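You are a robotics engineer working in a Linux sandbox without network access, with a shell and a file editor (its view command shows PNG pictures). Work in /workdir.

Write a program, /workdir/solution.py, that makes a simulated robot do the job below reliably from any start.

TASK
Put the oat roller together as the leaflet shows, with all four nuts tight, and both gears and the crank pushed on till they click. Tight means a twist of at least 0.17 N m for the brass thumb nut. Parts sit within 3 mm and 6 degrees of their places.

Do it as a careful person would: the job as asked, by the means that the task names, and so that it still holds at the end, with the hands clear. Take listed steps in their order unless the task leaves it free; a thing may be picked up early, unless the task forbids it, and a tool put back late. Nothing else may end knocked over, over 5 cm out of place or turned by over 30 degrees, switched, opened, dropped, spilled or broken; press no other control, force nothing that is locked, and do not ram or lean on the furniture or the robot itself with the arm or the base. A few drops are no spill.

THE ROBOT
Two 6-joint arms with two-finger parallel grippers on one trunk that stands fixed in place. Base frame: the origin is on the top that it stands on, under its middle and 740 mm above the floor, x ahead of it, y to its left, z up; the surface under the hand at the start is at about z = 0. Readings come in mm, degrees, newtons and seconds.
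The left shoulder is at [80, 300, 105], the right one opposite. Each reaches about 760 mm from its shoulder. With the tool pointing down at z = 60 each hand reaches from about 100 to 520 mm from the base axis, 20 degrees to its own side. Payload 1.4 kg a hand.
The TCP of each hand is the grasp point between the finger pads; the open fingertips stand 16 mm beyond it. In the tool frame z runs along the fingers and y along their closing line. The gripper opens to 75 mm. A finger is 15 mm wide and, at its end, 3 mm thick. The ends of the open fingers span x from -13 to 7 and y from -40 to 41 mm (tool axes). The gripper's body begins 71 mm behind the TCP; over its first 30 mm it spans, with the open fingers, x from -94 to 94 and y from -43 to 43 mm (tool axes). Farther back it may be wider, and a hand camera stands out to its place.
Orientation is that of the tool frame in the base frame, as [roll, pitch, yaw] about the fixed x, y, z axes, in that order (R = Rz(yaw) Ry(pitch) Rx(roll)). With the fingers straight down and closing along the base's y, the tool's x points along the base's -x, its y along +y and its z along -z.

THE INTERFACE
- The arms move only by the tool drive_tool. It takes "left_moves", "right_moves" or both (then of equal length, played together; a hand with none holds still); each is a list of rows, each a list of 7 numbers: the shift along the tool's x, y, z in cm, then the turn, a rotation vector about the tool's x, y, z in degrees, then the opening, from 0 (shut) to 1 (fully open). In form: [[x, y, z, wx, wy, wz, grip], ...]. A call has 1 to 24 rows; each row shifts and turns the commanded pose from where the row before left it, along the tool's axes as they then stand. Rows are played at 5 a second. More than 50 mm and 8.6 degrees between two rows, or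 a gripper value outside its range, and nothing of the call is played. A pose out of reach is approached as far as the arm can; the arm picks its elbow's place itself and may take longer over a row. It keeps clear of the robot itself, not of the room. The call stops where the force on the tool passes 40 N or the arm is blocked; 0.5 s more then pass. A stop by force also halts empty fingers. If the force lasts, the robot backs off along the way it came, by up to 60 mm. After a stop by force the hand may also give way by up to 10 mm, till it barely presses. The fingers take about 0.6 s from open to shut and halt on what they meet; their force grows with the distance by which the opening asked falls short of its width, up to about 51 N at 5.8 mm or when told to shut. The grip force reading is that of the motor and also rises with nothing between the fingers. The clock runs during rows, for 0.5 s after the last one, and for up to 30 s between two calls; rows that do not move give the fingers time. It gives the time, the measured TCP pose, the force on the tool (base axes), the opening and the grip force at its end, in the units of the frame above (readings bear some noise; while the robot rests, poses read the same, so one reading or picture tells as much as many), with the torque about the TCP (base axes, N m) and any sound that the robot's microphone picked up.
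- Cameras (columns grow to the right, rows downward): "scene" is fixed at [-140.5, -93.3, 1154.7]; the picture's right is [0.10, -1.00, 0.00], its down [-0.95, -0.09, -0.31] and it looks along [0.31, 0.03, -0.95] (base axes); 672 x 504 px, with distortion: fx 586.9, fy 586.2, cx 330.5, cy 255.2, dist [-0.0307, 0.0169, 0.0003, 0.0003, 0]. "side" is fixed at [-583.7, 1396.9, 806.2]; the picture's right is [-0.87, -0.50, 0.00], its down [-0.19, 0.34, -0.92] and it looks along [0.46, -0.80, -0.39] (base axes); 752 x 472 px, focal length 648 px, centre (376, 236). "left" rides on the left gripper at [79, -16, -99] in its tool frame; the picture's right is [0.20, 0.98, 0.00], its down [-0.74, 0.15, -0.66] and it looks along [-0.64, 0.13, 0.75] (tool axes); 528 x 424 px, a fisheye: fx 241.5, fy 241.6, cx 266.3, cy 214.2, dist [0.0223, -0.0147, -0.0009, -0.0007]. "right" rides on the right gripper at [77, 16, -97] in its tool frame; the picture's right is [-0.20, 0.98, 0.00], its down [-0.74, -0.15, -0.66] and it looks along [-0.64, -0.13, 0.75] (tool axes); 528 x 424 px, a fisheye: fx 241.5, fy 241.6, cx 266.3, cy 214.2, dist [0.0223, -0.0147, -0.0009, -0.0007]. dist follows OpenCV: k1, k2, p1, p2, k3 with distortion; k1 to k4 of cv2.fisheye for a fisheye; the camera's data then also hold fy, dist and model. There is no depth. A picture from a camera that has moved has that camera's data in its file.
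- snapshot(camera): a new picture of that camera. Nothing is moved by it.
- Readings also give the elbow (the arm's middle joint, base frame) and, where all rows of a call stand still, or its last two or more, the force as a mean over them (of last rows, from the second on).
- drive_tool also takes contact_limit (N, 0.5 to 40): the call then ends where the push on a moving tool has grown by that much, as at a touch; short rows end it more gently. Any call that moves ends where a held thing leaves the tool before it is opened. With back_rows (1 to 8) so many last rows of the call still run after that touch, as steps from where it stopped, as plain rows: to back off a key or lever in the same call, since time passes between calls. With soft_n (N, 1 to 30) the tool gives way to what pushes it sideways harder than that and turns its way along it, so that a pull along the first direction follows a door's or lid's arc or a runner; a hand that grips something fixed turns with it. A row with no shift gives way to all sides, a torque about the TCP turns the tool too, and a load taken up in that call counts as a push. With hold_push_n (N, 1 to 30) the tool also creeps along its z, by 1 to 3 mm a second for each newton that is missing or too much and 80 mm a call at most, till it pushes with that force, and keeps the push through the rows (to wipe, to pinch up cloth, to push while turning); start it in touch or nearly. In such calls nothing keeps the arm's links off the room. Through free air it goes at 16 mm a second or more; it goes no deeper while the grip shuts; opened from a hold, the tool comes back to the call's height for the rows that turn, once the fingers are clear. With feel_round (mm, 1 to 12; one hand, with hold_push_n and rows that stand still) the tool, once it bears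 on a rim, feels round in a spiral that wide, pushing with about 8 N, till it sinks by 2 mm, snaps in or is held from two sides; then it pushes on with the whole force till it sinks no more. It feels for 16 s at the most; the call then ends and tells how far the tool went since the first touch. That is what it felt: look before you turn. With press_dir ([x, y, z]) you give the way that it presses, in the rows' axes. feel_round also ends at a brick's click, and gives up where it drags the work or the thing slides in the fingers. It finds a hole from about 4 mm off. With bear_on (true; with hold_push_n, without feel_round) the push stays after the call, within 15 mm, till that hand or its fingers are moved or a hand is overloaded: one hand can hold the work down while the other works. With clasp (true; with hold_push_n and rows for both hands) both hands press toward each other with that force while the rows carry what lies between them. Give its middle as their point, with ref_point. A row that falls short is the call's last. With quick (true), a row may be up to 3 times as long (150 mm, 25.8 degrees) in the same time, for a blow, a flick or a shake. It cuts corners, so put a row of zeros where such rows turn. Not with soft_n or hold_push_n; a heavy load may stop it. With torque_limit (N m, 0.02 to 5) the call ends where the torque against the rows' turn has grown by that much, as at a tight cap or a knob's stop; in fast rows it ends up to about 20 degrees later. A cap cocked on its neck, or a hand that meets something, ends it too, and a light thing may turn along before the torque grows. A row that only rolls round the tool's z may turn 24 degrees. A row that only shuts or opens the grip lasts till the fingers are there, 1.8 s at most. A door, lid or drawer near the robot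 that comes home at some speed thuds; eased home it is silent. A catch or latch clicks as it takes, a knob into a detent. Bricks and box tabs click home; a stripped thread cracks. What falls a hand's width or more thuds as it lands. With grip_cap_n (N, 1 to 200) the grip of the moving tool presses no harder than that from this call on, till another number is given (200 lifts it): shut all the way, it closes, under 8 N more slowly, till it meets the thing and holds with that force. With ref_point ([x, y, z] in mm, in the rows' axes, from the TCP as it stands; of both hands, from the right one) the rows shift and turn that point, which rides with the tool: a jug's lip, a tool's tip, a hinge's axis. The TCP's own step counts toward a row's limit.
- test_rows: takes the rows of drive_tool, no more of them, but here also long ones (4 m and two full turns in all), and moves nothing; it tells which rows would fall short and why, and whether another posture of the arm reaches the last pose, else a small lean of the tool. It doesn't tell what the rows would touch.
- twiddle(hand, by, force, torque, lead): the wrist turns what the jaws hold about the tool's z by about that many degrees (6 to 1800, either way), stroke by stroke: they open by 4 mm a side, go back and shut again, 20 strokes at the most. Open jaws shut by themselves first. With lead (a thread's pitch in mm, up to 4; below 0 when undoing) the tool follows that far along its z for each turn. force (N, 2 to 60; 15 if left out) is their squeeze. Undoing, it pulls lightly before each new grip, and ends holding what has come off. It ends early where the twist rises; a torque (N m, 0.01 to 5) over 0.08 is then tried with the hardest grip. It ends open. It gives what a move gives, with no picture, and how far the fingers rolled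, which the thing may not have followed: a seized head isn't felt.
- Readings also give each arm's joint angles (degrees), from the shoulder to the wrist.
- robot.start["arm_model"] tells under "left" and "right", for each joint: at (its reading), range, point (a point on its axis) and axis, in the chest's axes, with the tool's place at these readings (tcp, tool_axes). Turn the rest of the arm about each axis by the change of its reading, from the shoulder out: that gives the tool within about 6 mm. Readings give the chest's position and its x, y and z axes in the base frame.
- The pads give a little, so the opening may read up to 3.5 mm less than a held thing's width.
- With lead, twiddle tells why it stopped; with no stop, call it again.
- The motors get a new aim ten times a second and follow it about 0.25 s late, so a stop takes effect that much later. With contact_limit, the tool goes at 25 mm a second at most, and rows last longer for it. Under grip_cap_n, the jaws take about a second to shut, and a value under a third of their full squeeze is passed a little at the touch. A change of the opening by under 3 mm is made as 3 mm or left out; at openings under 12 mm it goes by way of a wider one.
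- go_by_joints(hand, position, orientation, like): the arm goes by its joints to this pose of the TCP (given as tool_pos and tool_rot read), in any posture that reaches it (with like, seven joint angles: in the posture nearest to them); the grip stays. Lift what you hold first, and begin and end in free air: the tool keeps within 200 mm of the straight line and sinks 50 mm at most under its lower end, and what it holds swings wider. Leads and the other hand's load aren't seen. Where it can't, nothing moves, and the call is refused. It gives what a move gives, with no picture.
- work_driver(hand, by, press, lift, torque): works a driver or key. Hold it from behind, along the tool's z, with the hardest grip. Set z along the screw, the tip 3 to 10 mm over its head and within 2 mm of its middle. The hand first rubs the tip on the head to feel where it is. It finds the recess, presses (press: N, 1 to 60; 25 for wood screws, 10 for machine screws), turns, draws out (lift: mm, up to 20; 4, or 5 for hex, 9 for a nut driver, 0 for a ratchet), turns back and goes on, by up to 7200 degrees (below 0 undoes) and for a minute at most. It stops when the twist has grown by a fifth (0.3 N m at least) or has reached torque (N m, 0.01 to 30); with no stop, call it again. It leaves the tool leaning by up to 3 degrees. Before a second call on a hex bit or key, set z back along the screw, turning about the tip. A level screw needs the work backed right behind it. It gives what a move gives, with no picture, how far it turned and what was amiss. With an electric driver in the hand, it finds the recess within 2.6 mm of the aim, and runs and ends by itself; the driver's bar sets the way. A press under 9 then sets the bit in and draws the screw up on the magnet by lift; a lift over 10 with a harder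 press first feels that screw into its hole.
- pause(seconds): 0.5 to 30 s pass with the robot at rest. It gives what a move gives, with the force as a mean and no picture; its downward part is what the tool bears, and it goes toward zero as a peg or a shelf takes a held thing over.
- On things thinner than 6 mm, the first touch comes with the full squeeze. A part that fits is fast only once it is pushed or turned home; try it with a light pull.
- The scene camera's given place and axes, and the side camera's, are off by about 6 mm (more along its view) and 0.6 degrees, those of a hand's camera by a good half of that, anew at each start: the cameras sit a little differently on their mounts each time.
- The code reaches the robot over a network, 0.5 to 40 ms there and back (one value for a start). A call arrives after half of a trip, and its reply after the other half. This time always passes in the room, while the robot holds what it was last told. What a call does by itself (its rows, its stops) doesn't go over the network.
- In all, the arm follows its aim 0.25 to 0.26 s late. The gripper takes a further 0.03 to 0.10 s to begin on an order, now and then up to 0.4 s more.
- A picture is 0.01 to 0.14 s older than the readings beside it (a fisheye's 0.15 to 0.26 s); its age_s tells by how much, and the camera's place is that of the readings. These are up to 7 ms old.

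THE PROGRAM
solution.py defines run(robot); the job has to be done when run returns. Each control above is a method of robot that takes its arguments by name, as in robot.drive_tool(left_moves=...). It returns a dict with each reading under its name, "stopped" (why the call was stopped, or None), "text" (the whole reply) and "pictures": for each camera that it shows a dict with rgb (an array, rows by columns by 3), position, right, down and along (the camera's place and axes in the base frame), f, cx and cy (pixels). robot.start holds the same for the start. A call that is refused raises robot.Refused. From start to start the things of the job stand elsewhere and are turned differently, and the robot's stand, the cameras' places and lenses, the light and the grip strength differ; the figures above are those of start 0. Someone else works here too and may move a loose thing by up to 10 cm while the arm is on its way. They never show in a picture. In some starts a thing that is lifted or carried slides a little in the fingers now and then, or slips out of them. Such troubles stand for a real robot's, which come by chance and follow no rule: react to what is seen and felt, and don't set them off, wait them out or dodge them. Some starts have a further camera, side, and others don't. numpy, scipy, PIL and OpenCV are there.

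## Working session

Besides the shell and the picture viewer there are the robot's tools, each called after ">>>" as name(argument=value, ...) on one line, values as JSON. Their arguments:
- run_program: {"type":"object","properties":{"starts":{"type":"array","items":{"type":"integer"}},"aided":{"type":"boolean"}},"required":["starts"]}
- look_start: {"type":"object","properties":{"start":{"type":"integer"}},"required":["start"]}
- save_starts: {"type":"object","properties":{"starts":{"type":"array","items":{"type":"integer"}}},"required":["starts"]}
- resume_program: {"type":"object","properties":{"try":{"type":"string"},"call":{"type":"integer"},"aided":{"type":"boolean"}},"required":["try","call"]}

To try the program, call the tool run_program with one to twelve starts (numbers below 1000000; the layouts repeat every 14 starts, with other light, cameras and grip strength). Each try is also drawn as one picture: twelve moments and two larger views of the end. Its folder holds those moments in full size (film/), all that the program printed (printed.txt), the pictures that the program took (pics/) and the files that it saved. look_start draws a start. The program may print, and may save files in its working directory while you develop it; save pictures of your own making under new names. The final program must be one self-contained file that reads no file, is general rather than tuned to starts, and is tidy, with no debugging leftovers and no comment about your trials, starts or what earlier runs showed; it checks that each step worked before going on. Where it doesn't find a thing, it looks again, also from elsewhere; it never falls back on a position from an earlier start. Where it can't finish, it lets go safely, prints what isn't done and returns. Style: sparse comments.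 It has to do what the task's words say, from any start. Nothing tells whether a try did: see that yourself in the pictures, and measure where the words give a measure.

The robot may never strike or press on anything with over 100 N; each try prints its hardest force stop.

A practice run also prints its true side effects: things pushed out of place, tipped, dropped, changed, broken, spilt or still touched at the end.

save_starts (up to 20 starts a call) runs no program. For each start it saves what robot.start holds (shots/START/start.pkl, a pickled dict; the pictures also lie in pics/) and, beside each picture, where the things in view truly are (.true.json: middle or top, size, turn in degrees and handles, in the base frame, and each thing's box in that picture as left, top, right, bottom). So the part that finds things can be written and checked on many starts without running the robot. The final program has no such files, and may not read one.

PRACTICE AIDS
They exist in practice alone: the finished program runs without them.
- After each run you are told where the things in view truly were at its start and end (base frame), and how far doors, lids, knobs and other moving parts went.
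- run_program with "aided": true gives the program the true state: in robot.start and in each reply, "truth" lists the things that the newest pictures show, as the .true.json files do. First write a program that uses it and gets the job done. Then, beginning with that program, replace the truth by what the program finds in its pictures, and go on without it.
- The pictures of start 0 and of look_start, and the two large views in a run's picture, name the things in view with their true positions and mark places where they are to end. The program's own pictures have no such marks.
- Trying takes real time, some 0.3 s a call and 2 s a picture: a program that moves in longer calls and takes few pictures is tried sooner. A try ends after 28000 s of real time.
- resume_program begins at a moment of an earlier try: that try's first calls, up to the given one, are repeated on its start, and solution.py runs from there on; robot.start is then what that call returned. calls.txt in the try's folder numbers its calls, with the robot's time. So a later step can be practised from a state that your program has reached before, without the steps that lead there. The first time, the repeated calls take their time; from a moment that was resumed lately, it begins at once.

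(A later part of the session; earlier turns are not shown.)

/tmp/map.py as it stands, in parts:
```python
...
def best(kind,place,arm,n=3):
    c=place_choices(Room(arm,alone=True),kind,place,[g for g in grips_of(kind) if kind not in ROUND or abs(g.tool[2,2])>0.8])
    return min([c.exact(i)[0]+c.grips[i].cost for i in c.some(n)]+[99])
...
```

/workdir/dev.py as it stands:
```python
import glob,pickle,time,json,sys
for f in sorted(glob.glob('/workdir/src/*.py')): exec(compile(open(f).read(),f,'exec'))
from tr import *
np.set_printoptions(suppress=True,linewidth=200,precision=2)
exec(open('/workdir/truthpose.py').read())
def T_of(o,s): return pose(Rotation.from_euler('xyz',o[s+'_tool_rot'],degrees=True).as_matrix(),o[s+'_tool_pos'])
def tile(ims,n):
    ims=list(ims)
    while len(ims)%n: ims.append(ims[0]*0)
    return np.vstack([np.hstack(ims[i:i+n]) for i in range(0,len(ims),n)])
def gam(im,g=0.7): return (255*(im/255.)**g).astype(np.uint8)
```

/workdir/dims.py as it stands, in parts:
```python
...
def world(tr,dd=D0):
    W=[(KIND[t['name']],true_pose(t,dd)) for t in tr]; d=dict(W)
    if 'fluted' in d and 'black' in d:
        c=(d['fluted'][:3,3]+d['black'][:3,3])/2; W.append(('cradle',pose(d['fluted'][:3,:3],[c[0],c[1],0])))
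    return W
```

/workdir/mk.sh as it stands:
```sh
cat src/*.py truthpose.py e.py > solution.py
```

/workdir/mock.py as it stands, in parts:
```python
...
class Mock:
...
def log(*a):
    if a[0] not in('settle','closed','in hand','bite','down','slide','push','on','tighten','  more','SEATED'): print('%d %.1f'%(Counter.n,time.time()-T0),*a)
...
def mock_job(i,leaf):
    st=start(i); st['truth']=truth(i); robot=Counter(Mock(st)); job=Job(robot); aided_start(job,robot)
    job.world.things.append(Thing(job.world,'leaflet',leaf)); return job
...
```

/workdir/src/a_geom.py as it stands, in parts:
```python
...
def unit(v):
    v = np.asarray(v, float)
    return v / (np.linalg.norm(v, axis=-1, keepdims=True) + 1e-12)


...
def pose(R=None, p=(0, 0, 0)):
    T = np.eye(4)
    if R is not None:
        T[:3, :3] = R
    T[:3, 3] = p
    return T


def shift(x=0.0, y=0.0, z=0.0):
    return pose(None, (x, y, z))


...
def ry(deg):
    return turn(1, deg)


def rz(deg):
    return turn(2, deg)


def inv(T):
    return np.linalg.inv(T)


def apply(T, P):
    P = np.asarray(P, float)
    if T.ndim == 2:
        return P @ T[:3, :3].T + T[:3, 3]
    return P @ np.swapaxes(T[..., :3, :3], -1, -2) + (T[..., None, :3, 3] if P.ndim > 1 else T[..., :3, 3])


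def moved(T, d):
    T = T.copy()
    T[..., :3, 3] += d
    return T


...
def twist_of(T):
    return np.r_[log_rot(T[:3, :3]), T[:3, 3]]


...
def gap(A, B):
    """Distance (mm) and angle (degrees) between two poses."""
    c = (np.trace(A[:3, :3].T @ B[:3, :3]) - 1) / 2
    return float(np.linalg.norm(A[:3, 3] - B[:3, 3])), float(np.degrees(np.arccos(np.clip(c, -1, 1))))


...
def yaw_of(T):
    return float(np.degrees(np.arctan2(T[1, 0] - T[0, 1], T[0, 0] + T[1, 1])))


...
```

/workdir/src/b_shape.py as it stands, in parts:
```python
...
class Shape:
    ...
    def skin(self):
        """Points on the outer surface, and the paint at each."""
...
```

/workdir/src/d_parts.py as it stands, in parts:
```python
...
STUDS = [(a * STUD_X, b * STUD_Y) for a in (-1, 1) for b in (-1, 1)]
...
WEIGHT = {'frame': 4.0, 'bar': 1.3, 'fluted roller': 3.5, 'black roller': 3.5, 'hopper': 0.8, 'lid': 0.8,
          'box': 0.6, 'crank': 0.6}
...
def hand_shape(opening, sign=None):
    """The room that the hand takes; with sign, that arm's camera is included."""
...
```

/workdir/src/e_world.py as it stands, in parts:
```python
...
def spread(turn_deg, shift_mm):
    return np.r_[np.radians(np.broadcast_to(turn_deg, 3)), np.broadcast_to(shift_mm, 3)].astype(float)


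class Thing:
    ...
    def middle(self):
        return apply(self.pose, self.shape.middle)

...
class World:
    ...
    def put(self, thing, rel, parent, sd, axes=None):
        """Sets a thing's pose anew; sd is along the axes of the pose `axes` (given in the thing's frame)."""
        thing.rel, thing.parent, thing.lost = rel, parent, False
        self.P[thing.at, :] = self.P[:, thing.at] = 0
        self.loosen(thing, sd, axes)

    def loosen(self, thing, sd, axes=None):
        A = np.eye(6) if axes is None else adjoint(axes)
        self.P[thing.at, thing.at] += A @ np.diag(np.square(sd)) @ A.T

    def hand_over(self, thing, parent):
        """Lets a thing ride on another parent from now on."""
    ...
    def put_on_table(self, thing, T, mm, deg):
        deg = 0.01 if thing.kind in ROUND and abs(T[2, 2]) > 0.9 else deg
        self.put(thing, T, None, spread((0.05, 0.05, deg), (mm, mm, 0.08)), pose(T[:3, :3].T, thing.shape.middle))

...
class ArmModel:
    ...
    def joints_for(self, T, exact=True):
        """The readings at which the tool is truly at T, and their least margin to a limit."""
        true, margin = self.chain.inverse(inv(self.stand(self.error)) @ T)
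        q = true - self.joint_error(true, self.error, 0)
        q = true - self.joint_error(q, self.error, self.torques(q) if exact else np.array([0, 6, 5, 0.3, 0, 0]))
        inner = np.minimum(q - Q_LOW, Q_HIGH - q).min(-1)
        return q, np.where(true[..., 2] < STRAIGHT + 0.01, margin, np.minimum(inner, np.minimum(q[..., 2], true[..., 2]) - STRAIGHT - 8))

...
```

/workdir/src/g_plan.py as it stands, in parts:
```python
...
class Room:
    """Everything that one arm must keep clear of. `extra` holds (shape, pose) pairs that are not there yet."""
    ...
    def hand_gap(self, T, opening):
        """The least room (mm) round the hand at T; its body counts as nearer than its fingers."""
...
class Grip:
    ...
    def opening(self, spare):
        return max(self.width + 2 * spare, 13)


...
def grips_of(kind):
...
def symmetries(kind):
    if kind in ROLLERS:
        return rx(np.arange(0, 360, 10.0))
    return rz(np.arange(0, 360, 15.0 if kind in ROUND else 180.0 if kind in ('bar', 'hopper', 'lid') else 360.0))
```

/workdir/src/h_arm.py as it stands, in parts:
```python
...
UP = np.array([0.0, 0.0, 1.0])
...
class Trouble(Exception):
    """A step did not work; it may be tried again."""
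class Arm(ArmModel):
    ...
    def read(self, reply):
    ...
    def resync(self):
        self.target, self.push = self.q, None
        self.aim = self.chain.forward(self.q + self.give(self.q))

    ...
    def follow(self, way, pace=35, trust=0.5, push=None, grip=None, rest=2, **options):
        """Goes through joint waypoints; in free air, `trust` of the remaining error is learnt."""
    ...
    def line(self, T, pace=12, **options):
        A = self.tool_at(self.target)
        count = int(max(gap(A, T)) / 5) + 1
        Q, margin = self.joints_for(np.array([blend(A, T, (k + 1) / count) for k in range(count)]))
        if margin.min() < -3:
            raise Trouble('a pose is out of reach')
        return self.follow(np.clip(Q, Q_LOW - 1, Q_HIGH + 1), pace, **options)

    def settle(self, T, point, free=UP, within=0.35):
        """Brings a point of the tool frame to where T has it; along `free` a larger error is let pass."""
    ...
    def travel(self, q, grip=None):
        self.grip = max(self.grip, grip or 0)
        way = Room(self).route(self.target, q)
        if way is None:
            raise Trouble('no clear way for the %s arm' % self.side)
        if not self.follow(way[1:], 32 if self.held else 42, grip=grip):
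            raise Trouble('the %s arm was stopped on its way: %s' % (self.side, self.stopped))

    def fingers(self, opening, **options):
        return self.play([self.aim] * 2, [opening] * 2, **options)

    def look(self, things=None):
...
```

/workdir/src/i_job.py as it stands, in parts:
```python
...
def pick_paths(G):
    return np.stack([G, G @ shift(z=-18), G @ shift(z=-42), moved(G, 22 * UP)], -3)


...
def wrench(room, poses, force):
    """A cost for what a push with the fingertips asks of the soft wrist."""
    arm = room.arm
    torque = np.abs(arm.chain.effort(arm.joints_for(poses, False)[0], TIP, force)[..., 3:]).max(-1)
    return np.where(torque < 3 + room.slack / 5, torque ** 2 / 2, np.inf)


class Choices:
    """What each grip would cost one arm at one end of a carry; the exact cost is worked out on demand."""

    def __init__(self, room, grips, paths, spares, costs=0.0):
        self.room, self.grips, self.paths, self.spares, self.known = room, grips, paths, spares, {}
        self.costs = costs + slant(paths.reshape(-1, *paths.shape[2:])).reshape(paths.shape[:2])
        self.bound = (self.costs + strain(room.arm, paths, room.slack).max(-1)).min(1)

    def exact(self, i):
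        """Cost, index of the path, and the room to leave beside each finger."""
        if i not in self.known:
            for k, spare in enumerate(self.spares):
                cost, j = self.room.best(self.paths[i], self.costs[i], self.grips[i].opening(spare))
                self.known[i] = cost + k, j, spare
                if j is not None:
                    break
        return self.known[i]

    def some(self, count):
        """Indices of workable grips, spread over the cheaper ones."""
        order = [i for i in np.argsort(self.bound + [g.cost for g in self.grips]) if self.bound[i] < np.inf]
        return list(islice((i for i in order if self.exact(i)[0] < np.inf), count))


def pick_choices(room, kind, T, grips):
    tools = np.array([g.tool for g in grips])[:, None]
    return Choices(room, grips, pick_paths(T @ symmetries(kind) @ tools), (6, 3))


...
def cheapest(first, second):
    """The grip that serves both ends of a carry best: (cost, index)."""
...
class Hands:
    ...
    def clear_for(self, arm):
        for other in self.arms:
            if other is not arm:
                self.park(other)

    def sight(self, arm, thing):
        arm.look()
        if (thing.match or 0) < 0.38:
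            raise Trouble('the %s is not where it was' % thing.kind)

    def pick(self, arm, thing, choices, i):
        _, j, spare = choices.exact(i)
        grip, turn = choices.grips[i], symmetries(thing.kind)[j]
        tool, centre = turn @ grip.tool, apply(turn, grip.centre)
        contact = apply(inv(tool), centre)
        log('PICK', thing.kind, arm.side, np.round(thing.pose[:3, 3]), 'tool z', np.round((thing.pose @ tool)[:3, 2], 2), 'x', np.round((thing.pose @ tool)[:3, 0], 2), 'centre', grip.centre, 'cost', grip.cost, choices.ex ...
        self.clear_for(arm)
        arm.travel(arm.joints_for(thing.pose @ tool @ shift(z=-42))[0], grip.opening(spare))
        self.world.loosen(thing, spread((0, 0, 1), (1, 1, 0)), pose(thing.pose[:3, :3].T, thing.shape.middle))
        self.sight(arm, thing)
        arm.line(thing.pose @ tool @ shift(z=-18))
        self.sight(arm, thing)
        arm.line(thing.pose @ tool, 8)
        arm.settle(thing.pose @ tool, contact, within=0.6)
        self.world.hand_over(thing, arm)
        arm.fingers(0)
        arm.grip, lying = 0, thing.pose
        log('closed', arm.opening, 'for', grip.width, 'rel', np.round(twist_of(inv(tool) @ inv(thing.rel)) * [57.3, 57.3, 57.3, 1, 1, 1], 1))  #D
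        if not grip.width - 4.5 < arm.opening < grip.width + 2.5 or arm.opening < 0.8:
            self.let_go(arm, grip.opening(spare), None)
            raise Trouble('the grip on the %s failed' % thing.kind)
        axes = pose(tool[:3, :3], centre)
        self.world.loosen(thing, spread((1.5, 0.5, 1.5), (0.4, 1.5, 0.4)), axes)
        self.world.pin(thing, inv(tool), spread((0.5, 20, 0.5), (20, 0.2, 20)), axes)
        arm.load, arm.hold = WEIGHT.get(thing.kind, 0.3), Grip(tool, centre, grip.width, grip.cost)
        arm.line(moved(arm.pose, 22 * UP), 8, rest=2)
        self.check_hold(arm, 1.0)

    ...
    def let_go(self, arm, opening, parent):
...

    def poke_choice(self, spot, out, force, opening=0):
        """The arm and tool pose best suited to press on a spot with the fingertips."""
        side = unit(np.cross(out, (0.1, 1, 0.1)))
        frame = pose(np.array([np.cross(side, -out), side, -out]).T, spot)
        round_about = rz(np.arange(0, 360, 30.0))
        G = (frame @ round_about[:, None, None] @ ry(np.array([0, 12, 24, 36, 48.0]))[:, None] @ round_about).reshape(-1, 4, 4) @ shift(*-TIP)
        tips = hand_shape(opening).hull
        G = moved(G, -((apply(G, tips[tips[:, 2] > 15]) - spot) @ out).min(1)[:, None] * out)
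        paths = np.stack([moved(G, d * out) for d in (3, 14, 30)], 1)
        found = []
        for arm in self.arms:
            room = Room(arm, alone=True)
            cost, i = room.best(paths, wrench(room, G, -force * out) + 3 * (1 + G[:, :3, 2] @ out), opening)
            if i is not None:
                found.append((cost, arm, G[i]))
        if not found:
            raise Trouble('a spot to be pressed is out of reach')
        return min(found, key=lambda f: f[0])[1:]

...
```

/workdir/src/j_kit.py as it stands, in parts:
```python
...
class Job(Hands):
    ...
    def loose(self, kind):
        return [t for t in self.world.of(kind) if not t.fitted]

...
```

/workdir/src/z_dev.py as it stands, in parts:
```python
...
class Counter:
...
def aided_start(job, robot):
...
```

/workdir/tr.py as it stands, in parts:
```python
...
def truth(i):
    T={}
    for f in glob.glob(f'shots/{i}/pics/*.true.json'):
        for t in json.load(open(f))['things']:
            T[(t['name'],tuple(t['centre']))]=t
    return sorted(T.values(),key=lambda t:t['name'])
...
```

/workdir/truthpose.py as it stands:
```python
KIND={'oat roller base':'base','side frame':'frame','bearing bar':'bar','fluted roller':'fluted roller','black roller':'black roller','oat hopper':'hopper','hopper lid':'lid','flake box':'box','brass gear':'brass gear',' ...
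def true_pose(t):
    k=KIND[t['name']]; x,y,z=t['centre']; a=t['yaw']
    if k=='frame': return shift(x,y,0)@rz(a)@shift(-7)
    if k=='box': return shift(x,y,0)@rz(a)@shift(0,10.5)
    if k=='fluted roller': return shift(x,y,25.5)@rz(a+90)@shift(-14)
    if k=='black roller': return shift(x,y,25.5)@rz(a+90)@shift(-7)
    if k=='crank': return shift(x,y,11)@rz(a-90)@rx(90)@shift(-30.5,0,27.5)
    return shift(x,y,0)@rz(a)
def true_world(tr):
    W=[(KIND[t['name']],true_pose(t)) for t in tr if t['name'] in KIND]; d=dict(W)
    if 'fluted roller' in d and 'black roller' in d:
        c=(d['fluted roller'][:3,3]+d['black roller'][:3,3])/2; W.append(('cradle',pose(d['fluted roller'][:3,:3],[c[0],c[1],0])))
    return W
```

```bash
cd /workdir; python3 - <<'E'
s=open('src/i_job.py').read()
old=s[s.index("    def pick(self, arm, thing, choices, i):"):s.index("        axes = pose(tool[:3, :3], centre)")]
new='''    def grasp(self, arm, thing, choices, i):
        _, j, spare = choices.exact(i)
        grip, turn = choices.grips[i], symmetries(thing.kind)[j]
        tool, centre = turn @ grip.tool, apply(turn, grip.centre)
        log('PICK', thing.kind, arm.side, np.round(thing.pose[:3, 3]), 'tool z', np.round((thing.pose @ tool)[:3, 2], 2), 'x', np.round((thing.pose @ tool)[:3, 0], 2), 'centre', grip.centre, 'cost', round(grip.cost, 2), round(choices.exact(i)[0], 2), spare)  #D
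        self.clear_for(arm)
        arm.travel(arm.joints_for(thing.pose @ tool @ shift(z=-42))[0], grip.opening(spare))
        self.world.loosen(thing, spread((0, 0, 1), (1, 1, 0)), pose(thing.pose[:3, :3].T, thing.shape.middle))
        self.sight(arm, thing)
        arm.line(thing.pose @ tool @ shift(z=-18))
        self.sight(arm, thing)
        arm.line(thing.pose @ tool, 8)
        arm.settle(thing.pose @ tool, apply(inv(tool), centre), within=0.6)
        arm.hold = Grip(tool, centre, grip.width, grip.cost)
        return spare

    def pick(self, arm, thing, choices, i):
        spare = self.grasp(arm, thing, choices, i)
        grip, tool, centre = arm.hold, arm.hold.tool, arm.hold.centre
        self.world.hand_over(thing, arm)
        arm.fingers(0)
        log('closed', arm.opening, 'for', grip.width, 'rel', np.round(twist_of(inv(tool) @ inv(thing.rel)) * [57.3, 57.3, 57.3, 1, 1, 1], 1))  #D
        if not grip.width - 4.5 < arm.opening < grip.width + 2.5 or arm.opening < 0.8:
            self.let_go(arm, grip.opening(spare), None)
            raise Trouble('the grip on the %s failed' % thing.kind)
'''
s=s.replace(old,new).replace("        arm.load, arm.hold = WEIGHT.get(thing.kind, 0.3), Grip(tool, centre, grip.width, grip.cost)\n","        arm.load = WEIGHT.get(thing.kind, 0.3)\n")
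old=s[s.index("    def poke_choice("):s.index("        paths = np.stack([moved(G, d * out) for d in (3, 14, 30)], 1)")]
new='''    def poke_choice(self, spot, out, force, opening=0):
        """The arm and tool pose best suited to press on a spot with the fingertips."""
        G = touches(spot, out, range(0, 360, 30), (0, 12, 24, 36, 48), opening)
'''
s=s.replace(old,new)
s=s.replace('''class Choices:''','''def touches(spot, out, azimuths, leans, opening=0):
    """Tool poses whose foremost fingertip corner touches a spot on a face that looks along `out`."""
    side = unit(np.cross(out, (0.1, 1, 0.1)))
    frame = pose(np.array([np.cross(side, -out), side, -out]).T, spot)
    G = frame @ rz(np.array(azimuths, float))[:, None, None] @ ry(np.array(leans, float))[:, None] @ rz(np.arange(0, 360, 30.0))
    G, tips = G.reshape(-1, 4, 4), hand_shape(opening).hull
    tips = apply(G, tips[tips[:, 2] > 15]) - spot
    weight = np.exp(-(tips @ out))[..., None]
    contact = (tips * weight).sum(1) / weight.sum(1)
    return moved(G, -contact + (contact @ out - (tips @ out).min(1))[:, None] * out)


class Choices:''')
open('src/i_job.py','w').write(s)
E
cat > src/k_haul.py <<'E'


def trail(state, stud, step, pieces=4):
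    """How the base (x, y, yaw in radians) swings behind a stud that is drawn along a straight step."""
    states = []
    for _ in range(pieces):
        c, s = np.cos(state[..., 2]), np.sin(state[..., 2])
        lever = np.stack([c * stud[..., 0] - s * stud[..., 1], s * stud[..., 0] + c * stud[..., 1]], -1)
        swing = (unit(lever)[..., 0] * step[..., 1] - unit(lever)[..., 1] * step[..., 0]) / pieces / SWING
        c, s = np.cos(swing), np.sin(swing)
        turned = np.stack([c * lever[..., 0] - s * lever[..., 1], s * lever[..., 0] + c * lever[..., 1]], -1)
        state = np.concatenate([state[..., :2] + lever + step / pieces - turned, (state[..., 2] + swing)[..., None]], -1)
        states.append(state)
    return np.stack(states, -2)


SWING = 170.0


def flat_pose(state):
    return moved(rz(np.degrees(state[..., 2])), state * [1, 1, 0])


def flat_state(T):
    return np.r_[T[:2, 3], np.radians(yaw_of(T))]


def haul_choice(self, stud, step):
    base = self.base
    end = flat_pose(trail(flat_state(base.pose), stud, step)[-1])
    grips = [g for g in grips_of('base') if np.allclose(g.centre[:2], stud)]
    force = np.r_[7 * unit(step), 20]
    found = []
    for arm in self.arms:
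        ends = []
        for T in (base.pose, end):
            room = Room(arm, (base,), [(base.shape, T)], True)
            G = T @ np.array([g.tool for g in grips])[:, None]
            ends.append(Choices(room, grips, pick_paths(G), (6, 4), wrench(room, G, force / 2)))
        cost, i = cheapest(*ends)
        if i is not None:
            found.append((cost, arm, ends[0], i))
    return min(found, key=lambda f: f[0], default=None)


def haul(self, stud, step):
    base = self.base
    _, arm, choices, i = haul_choice(self, stud, step)
    spare = self.grasp(arm, base, choices, i)
    arm.fingers(0)
    point, start, tool = apply(inv(arm.hold.tool), arm.hold.centre), flat_state(base.pose), inv(base.pose) @ arm.pose
    height, lift = apply(arm.pose, point)[2], 16
    for _ in range(6):
        push = point, np.r_[5 * unit(step), lift]
        arm.line(moved(base.pose @ tool, 4 * UP), 3, trust=0, push=push)
        log('lift', lift, arm.opening, apply(arm.pose, point) - apply(base.pose @ tool, point), arm.force, arm.torque, round(gap(arm.pose, base.pose @ tool)[1], 1))  #D
        if apply(arm.pose, point)[2] > height + 3:
            break
        lift += 4
    way = moved(flat_pose(trail(start, stud, step)) @ tool, 4 * UP)
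    arm.follow(arm.joints_for(way)[0], 7, trust=0, push=push)
    log('hauled', arm.opening, apply(arm.pose, point) - apply(way[-1], point), arm.force, arm.torque, round(gap(arm.pose, way[-1])[1], 1))  #D
    reached = apply(arm.pose, point)[:2] - apply(base.pose @ tool, point)[:2]
    T = flat_pose(trail(start, stud, reached)[-1])
    arm.line(T @ tool, 3, trust=0)
    self.world.put(base, T, None, spread((0.05, 0.05, 2 + np.linalg.norm(step) / 20), (2, 2, 0.1)), shift(*stud))
    arm.fingers(arm.hold.opening(spare))
    arm.resync()
    arm.line(arm.pose @ shift(z=-42), 8)
    arm.look()
    log('after', flat_state(T) * [1, 1, 57.3], flat_state(base.pose) * [1, 1, 57.3], base.match, 'from', start * [1, 1, 57.3], 'stud', stud, 'step', reached)  #D


def draw_choice(self, thing, skip=()):
    found = []
    for arm in self.arms:
        inward = unit((arm.chain.foot - thing.middle) * [1, 1, 0])
        far = np.linalg.norm((arm.chain.foot - thing.middle)[:2])
        if far > 850:
            continue
        room = Room(arm, skip, alone=True)
        after = Room(arm, (thing, *skip), alone=True)
        P = apply(thing.pose, thing.shape.skin[0])
        tree = cKDTree(P[:, :2])
        spots = [p for p in P[::3] if P[tree.query_ball_point(p[:2], 9), 2].max() < p[2] + 0.7
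                 and (P[tree.query_ball_point(p[:2], 6), 2] > p[2] - 0.7).sum() >= 0]
        top = [p for p in spots if np.linalg.norm(P[[k for k in tree.query_ball_point(p[:2], 7) if P[k, 2] > p[2] - 2.5], :2].mean(0) - p[:2]) < 1.2]
        top.sort(key=lambda p: abs(np.cross(inward, p - thing.middle)[2]) - 0.3 * (p @ inward) - p[2])
        for spot in top[:1] + top[8:9]:
            az = -np.degrees(np.arctan2(-inward[1], -inward[0])) + 180
            G = touches(spot, UP, az + np.array([-12, 0, 12, 168, 180, 192]), range(40, 81, 4))
            for length in (far - 600, 60):
                paths = np.stack([moved(G, 2.5 * UP), moved(G, 20 * UP), moved(G, 2.5 * UP + length * inward)], 1)
                cost, i = room.best(paths, np.zeros(len(G)), 0, 200)
                if i is not None:
                    found.append((cost, arm, G[i], spot, length * inward))
                    break
    return min(found, key=lambda f: f[0], default=None)


def draw_in(self, thing, force=4):
    _, arm, G, spot, step = draw_choice(self, thing)
    tool, point = inv(thing.pose) @ G, apply(inv(G), spot)
    log('DRAW', thing.kind, np.round(thing.pose[:3, 3]), np.round(G[:3, :3].T, 2).tolist(), apply(inv(thing.pose), spot), step)  #D
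    self.clear_for(arm)
    arm.travel(arm.joints_for(moved(G, 25 * UP + 40 * unit(step)))[0], 0)
    arm.look()
    arm.line(moved(thing.pose @ tool, 14 * UP))
    self.sight(arm, thing)
    G = thing.pose @ tool
    arm.line(moved(G, 3 * UP), 5)
    log('over', apply(arm.pose, point) - apply(G, point), arm.force, arm.q, arm.stopped)  #D
    arm.line(G, 3, trust=0, push=(point, -force * UP))
    log('pressed', apply(arm.pose, point) - apply(G, point), arm.force, arm.stopped)  #D
    arm.line(moved(G, step), 8, trust=0, push=(point, -force * UP))
    log('drawn', apply(arm.pose, point) - apply(G, point), arm.force, arm.stopped)  #D
    arm.line(moved(G, step + 20 * UP), 8, trust=0)
    self.world.put_on_table(thing, moved(thing.pose, step), 6, 10)
    arm.look()
    log('after', thing.pose[:3, 3], thing.match)  #D
E
cat > /tmp/q2.py <<'E'
exec(open('mock.py').read().split("if __name__")[0])
for n in (6,8,9,10,11,12,13):
    job=mock_job(n,shift(1621,77,0))
    for t in job.world.things:
        if t.kind in('lid','crank','white gear','brass gear'):
            r=np.hypot(*(t.middle[:2]-[60,-300]))
            if r>640:
                t0=time.time()
                direct=len(pick_choices(Room(job.arms[1],[x for x in job.world.things if x is not t],alone=True),t.kind,t.pose,grips_of(t.kind)).some(1))
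                c=draw_choice(job,t,[x for x in job.world.things if x is not t]); d=draw_choice(job,t)
                print(n,t.kind,round(r),'direct',direct,c and (round(c[0],1),np.round(c[2][:3,2],2),np.round(c[2][:3,0],2),np.round(apply(inv(t.pose),c[3]))),d and round(d[0],1),round(time.time()-t0,1))
E
python3 /tmp/q2.py
```

```text
0 0.2 things 17
6 lid 757 direct 0 None None 0.8
6 white gear 721 direct 0 None None 0.1
0 1.1 things 17
8 brass gear 735 direct 0 None None 0.1
8 crank 689 direct 0 None None 0.1
8 white gear 669 direct 0 None None 0.2
0 1.4 things 17
9 crank 677 direct 0 None None 0.1
0 1.5 things 17
10 lid 765 direct 0 None None 0.2
10 crank 672 direct 0 None None 0.1
0 1.8 things 17
11 lid 742 direct 0 None None 0.2
11 white gear 742 direct 0 None None 0.1
0 2.1 things 17
12 brass gear 757 direct 0 None None 0.1
12 lid 721 direct 0 None None 0.4
12 white gear 715 direct 0 None None 0.1
0 2.6 things 17
13 lid 683 direct 0 None None 0.2
13 crank 715 direct 0 None None 0.1
```

```bash
cd /workdir; cat > /tmp/q3.py <<'E'
exec(open('mock.py').read().split("if __name__")[0])
job=mock_job(12,shift(1621,77,0)); arm=job.arms[1]
job.world.things[:]=[]
room=Room(arm,alone=True)
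for h in (11,22,33):
  for lean in range(40,90,5):
    row=[]
    for roll in range(0,360,30):
        G=touches(np.array([60+600.,-300,h]),UP,[0,90,180,270],[lean])
        G=G.reshape(4,12,4,4); G=G[np.argmax(G[:,0,0,2]),roll//30]
        rs=np.arange(560,800,5.); Gs=moved(np.repeat(G[None],len(rs),0),np.c_[rs-600,0*rs,0*rs])
        ok=arm.joints_for(Gs,False)[1]>3
        row.append('%3d/%3d'%(rs[ok].max() if ok.any() else 0, room.hand_gap(moved(G,2.5*UP),0)))
    print(h,lean,' '.join(row))
print(G)
E
python3 /tmp/q3.py
```

```text
0 0.2 things 17
11 40   0/ 12   0/  7 695/ 12 675/ 12 655/ 12 640/ 12 640/ 12 645/ 12 665/ 12 685/ 12   0/ 12   0/  7
11 45   0/  3   0/ -3 710/  8 695/ 12 675/ 12 660/ 12 660/ 12 670/ 12 685/ 12 705/ 12   0/  8   0/ -3
11 50   0/ -7   0/-14 730/ -1 710/ 12 695/ 12 685/  0 680/  2 690/ 12 705/ 12 725/ 12   0/ -1   0/-14
11 55   0/-17   0/-24 745/-11 730/ 12 710/  6 705/-11 700/ -9 710/  1 720/ 12 740/ 12   0/-11   0/-24
11 60   0/-26   0/-34 755/-20 740/ 12 730/ -3 720/-23 720/-21 725/ -9 740/ 12 755/ 12   0/-20   0/-34
11 65   0/-36   0/-44 645/-29 755/  4 740/-14 735/-34 735/-32 745/-20 755/  9 765/  4   0/-29   0/-44
11 70   0/-45   0/-54   0/-38 765/ -3 755/-24 750/-46 750/-43 755/-30 765/  1 775/ -3   0/-38   0/-54
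11 75   0/-54   0/-63   0/-47 770/-10 765/-34 760/-56 765/-54 770/-40 775/ -7 780/-10   0/-47   0/-63
11 80   0/-62   0/-71   0/-55 775/-18 770/-44 770/-66 775/-64 775/-50 780/-16 785/-18   0/-55   0/-71
11 85   0/-70   0/-79   0/-63 775/-26 775/-53 775/-76 780/-73 785/-60 785/-25 785/-26   0/-63   0/-79
22 40   0/ 12   0/ 12 690/ 12 675/ 12 650/ 12 635/ 12 635/ 12 645/ 12 660/ 12 685/ 12   0/ 12   0/ 12
22 45   0/ 12   0/  7 710/ 12 690/ 12 670/ 12 660/ 12 660/ 12 665/ 12 680/ 12 705/ 12   0/ 12   0/  7
22 50   0/  3   0/ -3 725/  9 710/ 12 690/ 12 680/ 10 680/ 12 685/ 12 700/ 12 720/ 12   0/  9   0/ -3
22 55   0/ -6   0/-13 740/  0 725/ 12 710/ 12 700/  0 700/  1 705/ 12 720/ 12 740/ 12   0/  0   0/-13
22 60   0/-15   0/-23 755/ -9 740/ 12 725/  7 720/-12 720/-10 725/  1 735/ 12 750/ 12   0/ -9   0/-23
22 65   0/-25   0/-33 645/-18 755/ 12 740/ -3 735/-23 735/-21 740/ -9 750/ 12 765/ 12   0/-18   0/-33
22 70   0/-34   0/-43   0/-27 765/  7 755/-13 750/-35 750/-32 755/-19 765/ 12 775/  7   0/-27   0/-43
22 75   0/-43   0/-52   0/-36 770/  0 765/-23 760/-45 765/-43 770/-29 775/  3 780/  0   0/-36   0/-52
22 80   0/-51   0/-60   0/-44 775/ -7 770/-33 770/-55 775/-53 775/-39 780/ -5 785/ -7   0/-44   0/-60
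22 85   0/-59   0/-68   0/-52 775/-15 775/-42 780/-65 780/-62 785/-49 785/-14 785/-15   0/-52   0/-68
33 40   0/ 12   0/ 12 690/ 12 670/ 12 645/ 12 635/ 12 630/ 12 640/ 12 660/ 12 680/ 12   0/ 12   0/ 12
33 45   0/ 12   0/ 12 710/ 12 690/ 12 670/ 12 655/ 12 655/ 12 660/ 12 680/ 12 700/ 12   0/ 12   0/ 12
33 50   0/ 12   0/  7 725/ 12 710/ 12 690/ 12 680/ 12 675/ 12 685/ 12 700/ 12 720/ 12   0/ 12   0/  7
33 55   0/  4   0/ -2 740/ 10 725/ 12 710/ 12 700/ 10 695/ 12 705/ 12 720/ 12 735/ 12   0/ 10   0/ -2
33 60   0/ -4   0/-12 755/  1 740/ 12 725/ 12 715/ -1 715/  0 725/ 12 735/ 12 750/ 12   0/  1   0/-12
33 65   0/-14   0/-22 645/ -7 750/ 12 740/  7 735/-12 735/-10 740/  1 750/ 12 765/ 12   0/ -7   0/-22
33 70   0/-23   0/-32   0/-16 760/ 12 755/ -2 750/-24 750/-21 755/ -8 765/ 12 775/ 12   0/-16   0/-32
33 75   0/-32   0/-41   0/-25 770/ 11 765/-12 760/-34 765/-32 765/-18 775/ 12 780/ 11   0/-25   0/-41
33 80   0/-40   0/-49   0/-33 775/  3 770/-22 770/-44 775/-42 775/-28 780/  5 785/  3   0/-33   0/-49
33 85   0/-48   0/-57   0/-41 775/ -4 775/-31 780/-54 780/-51 785/-38 785/ -3 785/ -4   0/-41   0/-57
[[   0.12   -0.04    0.99  644.92]
 [   0.49   -0.87   -0.1  -296.82]
 [   0.86    0.5    -0.09   42.03]
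 [   0.      0.      0.      1.  ]]
```

```bash
cd /workdir; python3 - <<'E'
s=open('src/i_job.py').read()
s=s.replace('''def touches(spot, out, azimuths, leans, opening=0):''','''def touches(spot, out, toward, azimuths, leans, opening=0):''')
s=s.replace('''    side = unit(np.cross(out, (0.1, 1, 0.1)))
    frame = pose(np.array([np.cross(side, -out), side, -out]).T, spot)
    G = frame @''','''    side = unit(np.cross(toward, out))
    frame = pose(np.array([np.cross(side, -out), side, -out]).T, spot)
    G = frame @''').replace("rz(np.arange(0, 360, 30.0))\n    G, tips","rz(np.arange(0, 360, 15.0))\n    G, tips").replace("touches(spot, out, range(0, 360, 30)","touches(spot, out, (0.1, 0.3, 1), range(0, 360, 30)")
open('src/i_job.py','w').write(s)
s=open('src/k_haul.py').read()
s=s.replace('''            az = -np.degrees(np.arctan2(-inward[1], -inward[0])) + 180
            G = touches(spot, UP, az + np.array([-12, 0, 12, 168, 180, 192]), range(40, 81, 4))''','''            G = touches(spot, UP, -inward, (-12, 0, 12), range(40, 76, 3))
            G = G[apply(G, hand_shape(0, arm.chain.sign).hull)[..., 2].min(-1) > 2]''')
open('src/k_haul.py','w').write(s)
E
python3 /tmp/q2.py
```

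```text
0 0.2 things 17
6 lid 757 direct 0 (np.float64(1.1), array([ 0.92,  0.24, -0.29]), array([ 0.17, -0.95, -0.25]), array([ 7.,  2., 33.])) 1.5 2.4
6 white gear 721 direct 0 (np.float64(1.1), array([ 0.81, -0.44, -0.39]), array([ 0.37,  0.9 , -0.24]), array([-12.,  -2.,  12.])) 1.1 4.0
0 6.7 things 17
8 brass gear 735 direct 0 (np.float64(1.1), array([ 0.84, -0.38, -0.39]), array([ 0.31,  0.92, -0.24]), array([ 8., -4., 12.])) 1.5 2.8
8 crank 689 direct 0 (np.float64(1.0), array([ 0.88, -0.17, -0.44]), array([ 0.07,  0.97, -0.23]), array([ 6., 11., -0.])) 1.1 3.7
8 white gear 669 direct 0 (np.float64(1.0), array([ 0.9 ,  0.03, -0.44]), array([-0.15,  0.96, -0.23]), array([13.,  3., 12.])) None 5.8
0 19.0 things 17
9 crank 677 direct 0 (np.float64(1.0), array([ 0.94, -0.01, -0.34]), array([-0.08,  0.97, -0.24]), array([15., 11.,  2.])) 1.1 5.0
0 24.0 things 17
10 lid 765 direct 0 (np.float64(1.1), array([ 0.92, -0.01, -0.39]), array([-0.09,  0.97, -0.24]), array([-48., -33.,  11.])) 1.4 2.8
10 crank 672 direct 0 (np.float64(1.0), array([ 0.9 , -0.18, -0.39]), array([ 0.09,  0.97, -0.24]), array([ 15.,   6., -18.])) 1.0 3.5
0 30.3 things 17
11 lid 742 direct 0 (np.float64(1.1), array([ 0.83, -0.48, -0.29]), array([ 0.42,  0.87, -0.25]), array([ 2., -7., 33.])) 1.1 1.5
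11 white gear 742 direct 0 (np.float64(1.1), array([ 0.68, -0.62, -0.39]), array([ 0.58,  0.78, -0.24]), array([-10., -10.,  12.])) 1.3 1.2
0 33.1 things 17
12 brass gear 757 direct 0 (np.float64(1.2), array([ 0.82, -0.42, -0.39]), array([ 0.35,  0.91, -0.24]), array([ 5., -4., 12.])) 1.2 0.5
12 lid 721 direct 0 (np.float64(1.0), array([ 0.94,  0.19, -0.29]), array([ 0.11, -0.96, -0.25]), array([-7., -2., 33.])) 1.0 3.2
12 white gear 715 direct 0 (np.float64(1.1), array([ 0.91, -0.11, -0.39]), array([ 0.01,  0.97, -0.24]), array([ 4.,  6., 12.])) 1.3 2.6
0 39.4 things 17
13 lid 683 direct 0 (np.float64(1.0), array([ 0.93,  0.24, -0.29]), array([-0.31,  0.92, -0.25]), array([ 2., -7., 33.])) 1.0 4.4
13 crank 715 direct 0 (np.float64(1.0), array([ 0.92, -0.18, -0.34]), array([ 0.1 ,  0.97, -0.24]), array([ 15.,   6., -18.])) 1.0 2.7
```

```bash
cd /workdir; python3 - <<'E'
s=open('src/k_haul.py').read()
old=s[s.index("        P = apply(thing.pose, thing.shape.skin[0])"):s.index("            G = touches(")]
new='''        spots = apply(thing.pose, PRESS_SPOTS[thing.kind])
        spots = spots[spots[:, 2] > spots[:, 2].max() - 3]
        for spot in spots[np.argsort(-spots @ inward)[:2]]:
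'''
s=s.replace(old,new).replace("        after = Room(arm, (thing, *skip), alone=True)\n","")
s=s.replace("SWING = 170.0\n",'''SWING = 170.0
RING = rz(np.arange(0, 360, 20.0))[:, :3, 0]
PRESS_SPOTS = {'white gear': 10 * RING + (0, 0, 12), 'brass gear': 9 * RING + (0, 0, 12), 'lid': 32 * RING + (0, 0, 10.8),
               'crank': [(x, side * 11, z) for x, z in ((8, 0), (30, -55), (50, -55)) for side in (-1, 1)],
               'nut': 6 * RING + (0, 0, 15), 'bar': [(0, -26, 10), (0, 26, 10)]}
''')
open('src/k_haul.py','w').write(s)
E
python3 /tmp/q2.py
cat > e.py <<'E'
def run(robot):
    robot=Counter(robot)
    try:
        job=Job(robot); aided_start(job,robot)
        for a in job.arms:
            a.look(); a.look()
        b=job.base; x=b.pose[0,3]
        def tang(stud,d): return unit(np.cross(UP,b.pose[:3,:3]@np.r_[stud,0]))[:2]*d
        def tr(*kinds):
            r=robot.snapshot(camera='scene'); log('TRUTH',[(KIND[t['name']],t['centre'],t['yaw']) for t in r['truth'] if KIND.get(t['name']) in kinds])
        def go(f,*a):
            try: f(job,*a)
            except Exception: log(traceback.format_exc()[-400:])
        if x>650:
            for _ in range(2):
                stud=np.array(min(STUDS,key=lambda s:np.linalg.norm(apply(b.pose,(*s,0))-[60,-300,0])))
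                go(haul,stud,unit([60,-300]-b.pose[:2,3])*50); tr('base')
            go(haul,stud,tang(stud,-70)); tr('base')
            stud=np.array(min(STUDS,key=lambda s:np.linalg.norm(apply(b.pose,(*s,0))-[60,-300,0])))
            go(haul,stud,tang(stud,-70)); tr('base')
        elif abs(x-338)<10:
            for stud,d in (((-39,-42),-60),((39,42),-90),((-39,42),-40)):
                go(haul,np.array(stud),tang(stud,d)); tr('base')
        for k in ('lid','crank','white gear','brass gear'):
            t=job.loose(k)[0]
            if np.hypot(*(t.middle[:2]-[60,-300]))>660: go(draw_in,t); tr(k)
    except Exception: log(traceback.format_exc())
E
cat > m4.py <<'E'
exec(open('mock.py').read().split("if __name__")[0])
Mock.snapshot=lambda s,**k:{'truth':[]}
Mock.width=5.8
exec(open('e.py').read())
for n in sys.argv[1:]:
    st=start(int(n)); st['truth']=truth(int(n)); run(Mock(st))
E
python3 m4.py 7 12 11 13 | grep -v -E "lift|over|pressed|drawn|TRUTH" | cut -c1-220
```

```text
0 0.1 things 17
6 lid 757 direct 0 (np.float64(1.0), array([ 0.89, -0.14, -0.44]), array([ 0.04,  0.97, -0.23]), array([32.,  0., 11.])) 1.0 2.5
6 white gear 721 direct 0 (np.float64(0.9), array([ 0.81, -0.44, -0.39]), array([ 0.24,  0.85, -0.46]), array([-9., -3., 12.])) 1.0 2.4
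0 5.0 things 17
8 brass gear 735 direct 0 (np.float64(1.0), array([ 0.84, -0.38, -0.39]), array([ 0.18,  0.87, -0.46]), array([ 7., -6., 12.])) 1.5 3.0
8 crank 689 direct 0 (np.float64(0.9), array([ 0.75, -0.53, -0.39]), array([ 0.34,  0.82, -0.46]), array([ 30.,  11., -55.])) 1.0 4.3
8 white gear 669 direct 0 (np.float64(0.9), array([ 0.83, -0.33, -0.44]), array([ 0.12,  0.89, -0.45]), array([ 9.,  3., 12.])) None 5.5
0 17.8 things 17
9 crank 677 direct 0 (np.float64(0.9), array([ 0.86, -0.39, -0.34]), array([-0.48, -0.84, -0.24]), array([ 8., 11.,  0.])) 0.9 4.5
0 22.2 things 17
10 lid 765 direct 0 (np.float64(1.0), array([ 0.88, -0.2 , -0.44]), array([ 0.1 ,  0.97, -0.23]), array([-25., -21.,  11.])) 1.5 2.3
10 crank 672 direct 0 (np.float64(0.8), array([ 0.73, -0.52, -0.44]), array([ 0.32,  0.83, -0.45]), array([ 30.,  11., -55.])) 0.9 4.7
0 29.3 things 17
11 lid 742 direct 0 (np.float64(1.1), array([ 0.85, -0.28, -0.44]), array([-0.41, -0.88, -0.23]), array([16., 28., 11.])) 1.3 2.5
11 white gear 742 direct 0 (np.float64(1.1), array([ 0.68, -0.62, -0.39]), array([ 0.58,  0.78, -0.24]), array([-8., -6., 12.])) 1.1 1.7
0 33.5 things 17
12 brass gear 757 direct 0 (np.float64(1.1), array([ 0.84, -0.43, -0.34]), array([ 0.24,  0.85, -0.47]), array([ 7., -6., 12.])) 1.1 1.0
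12 lid 721 direct 0 (np.float64(1.1), array([ 0.9 ,  0.18, -0.39]), array([-0.36,  0.81, -0.46]), array([ -6., -32.,  11.])) 1.1 4.4
12 white gear 715 direct 0 (np.float64(0.9), array([ 0.85, -0.29, -0.44]), array([ 0.07,  0.89, -0.45]), array([ 2., 10., 12.])) 1.0 2.9
0 41.8 things 17
13 lid 683 direct 0 (np.float64(0.9), array([ 0.85,  0.04, -0.53]), array([-0.4 ,  0.69, -0.6 ]), array([-32.,   0.,  11.])) 0.9 4.9
13 crank 715 direct 0 (np.float64(0.9), array([ 0.86, -0.37, -0.34]), array([ 0.18,  0.86, -0.47]), array([ 30.,  11., -55.])) 0.9 3.6
0 0.1 things 17
0 1.3 PICK base right [ 702. -114.    0.] tool z [ 0.69  0.15 -0.71] x [-0.69 -0.15 -0.71] centre [-39.  42. 100.] cost 0.67 1.08 6
7 1.4 hauled 5.8 [0. 0. 0.] [0. 0. 0.] [0.  0.  0.4] 0.0
10 1.4 after [ 654.2  -122.86   47.5 ] [ 654.2  -122.86   47.5 ] 0.9 from [ 702.   -114.47   42.  ] stud [-39.  42.] step [-48.03 -13.88]
11 1.6 PICK base right [ 654. -123.    0.] tool z [ 0.69 -0.15 -0.71] x [-0.69  0.15 -0.71] centre [-39.  42. 100.] cost 0.67 0.61 6
17 1.8 hauled 5.8 [0. 0. 0.] [0. 0. 0.] [0.  0.  0.4] 0.0
20 1.8 after [ 606.1  -132.92   51.73] [ 606.1  -132.92   51.73] 0.9 from [ 654.2  -122.86   47.5 ] stud [-39.  42.] step [-47.91 -14.28]
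21 1.9 PICK base right [ 606. -133.    0.] tool z [ 0.31  0.39 -0.87] x [-0.54 -0.68 -0.5 ] centre [-39.  42. 100.] cost 0.3 1.02 6
27 2.1 hauled 5.8 [0. 0. 0.] [0. 0. 0.] [0.  0.  0.4] 0.0
30 2.1 after [597.69 -85.98  28.57] [597.69 -85.98  28.57] 0.9 from [ 606.1  -132.92   51.73] stud [-39.  42.] step [-5.62 69.78]
31 2.2 PICK base left [598. -86.   0.] tool z [ 0.6  -0.37 -0.71] x [-0.6   0.37 -0.71] centre [-39.  42. 100.] cost 0.67 1.39 6
38 2.3 hauled 5.8 [ 0. -0.  0.] [0. 0. 0.] [0.  0.  0.4] 0.0
41 2.3 after [608.41 -39.53   5.4 ] [608.41 -39.53   5.4 ] 0.9 from [597.69 -85.98  28.57] stud [-39.  42.] step [22.28 66.36]
42 2.3 things 17
42 2.4 PICK base left [ 337. -168.    0.] tool z [ 0.13 -0.48 -0.87] x [-0.22  0.84 -0.5 ] centre [-39. -42. 100.] cost 0.3 0.53 6
49 2.7 hauled 5.8 [ 0. -0.  0.] [0. 0. 0.] [0.  0.  0.4] 0.0
52 2.7 after [ 332.07 -128.18  -64.96] [ 332.07 -128.18  -64.96] 0.9 from [ 337.   -168.47  -45.  ] stud [-39 -42] step [-2.22 59.96]
53 2.8 PICK base right [ 332. -128.    0.] tool z [ 0.29  0.41 -0.87] x [-0.5  -0.71 -0.5 ] centre [ 39.  42. 100.] cost 0.3 0.5 6
60 2.9 hauled 5.8 [ 0. -0.  0.] [0. 0. 0.] [0.  0.  0.4] 0.0
63 2.9 after [ 320.18 -189.32  -94.39] [ 320.18 -189.32  -94.39] 0.9 from [ 332.07 -128.18  -64.96] stud [39 42] step [-27.55 -85.68]
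64 3.0 PICK base right [ 320. -189.    0.] tool z [ 0.23  0.11 -0.97] x [-0.87 -0.42 -0.26] centre [-39.  42. 100.] cost 0.07 0.81 6
70 3.3 hauled 5.8 [ 0. -0.  0.] [0. 0. 0.] [0.  0.  0.4] 0.0
73 3.3 after [ 338.03 -209.25 -107.79] [ 338.03 -209.25 -107.79] 0.9 from [ 320.18 -189.32  -94.39] stud [-39  42] step [ 24.9  -31.31]
74 5.2 DRAW lid [ 768. -159.    0.] [[-0.31, 0.92, -0.23], [0.41, 0.35, 0.84], [0.86, 0.17, -0.48]] [  5.56 -31.51  10.8 ] [-119.12  -23.66    0.  ]
80 5.5 after [ 648.5 -183.1    0. ] 0.9
81 6.8 DRAW white gear [ 770. -384.    0.] [[-0.16, 0.89, -0.42], [0.51, 0.44, 0.73], [0.84, -0.1, -0.53]] [ 1.74  9.85 12.  ] [-114.67   13.61    0.  ]
87 6.9 after [ 655.82 -370.71    0.  ] 0.9
88 7.4 DRAW brass gear [ 791. -499.    0.] [[0.35, 0.91, -0.24], [0.45, 0.06, 0.89], [0.82, -0.42, -0.39]] [ 6.89 -5.79 12.  ] [-57.9   15.73   0.  ]
94 7.5 after [ 733.05 -482.85    0.  ] 0.9
95 7.5 things 17
95 8.4 DRAW lid [ 765. -532.    0.] [[0.16, 0.96, -0.21], [0.61, 0.07, 0.79], [0.78, -0.26, -0.57]] [24.51 20.57 10.8 ] [-134.82   44.47    0.  ]
102 8.7 after [ 629.8  -487.96    0.  ] 0.9
103 9.6 DRAW white gear [ 699. -676.    0.] [[0.56, 0.8, -0.23], [0.52, -0.13, 0.84], [0.65, -0.59, -0.48]] [-7.66 -6.43 12.  ] [-51.71  30.43   0.  ]
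109 10.3 after [ 647.77 -645.88    0.  ] 0.9
110 10.4 things 17
110 13.3 DRAW lid [ 743. -271.    0.] [[-0.4, 0.69, -0.6], [0.34, 0.72, 0.6], [0.85, 0.04, -0.53]] [-32.    0.   10.8] [-83.14  -3.48   0.  ]
117 13.4 after [ 659.48 -274.92    0.  ] 0.9
118 15.0 DRAW crank [ 721. -441.   11.] [[0.14, 0.88, -0.45], [0.55, 0.31, 0.78], [0.83, -0.35, -0.44]] [ 30.  11. -55.] [-112.51   21.94    0.  ]
124 15.5 after [ 608.01 -419.24   11.  ] 0.9
```

```bash
cd /workdir; sh mk.sh
```

```text
(no output)
```

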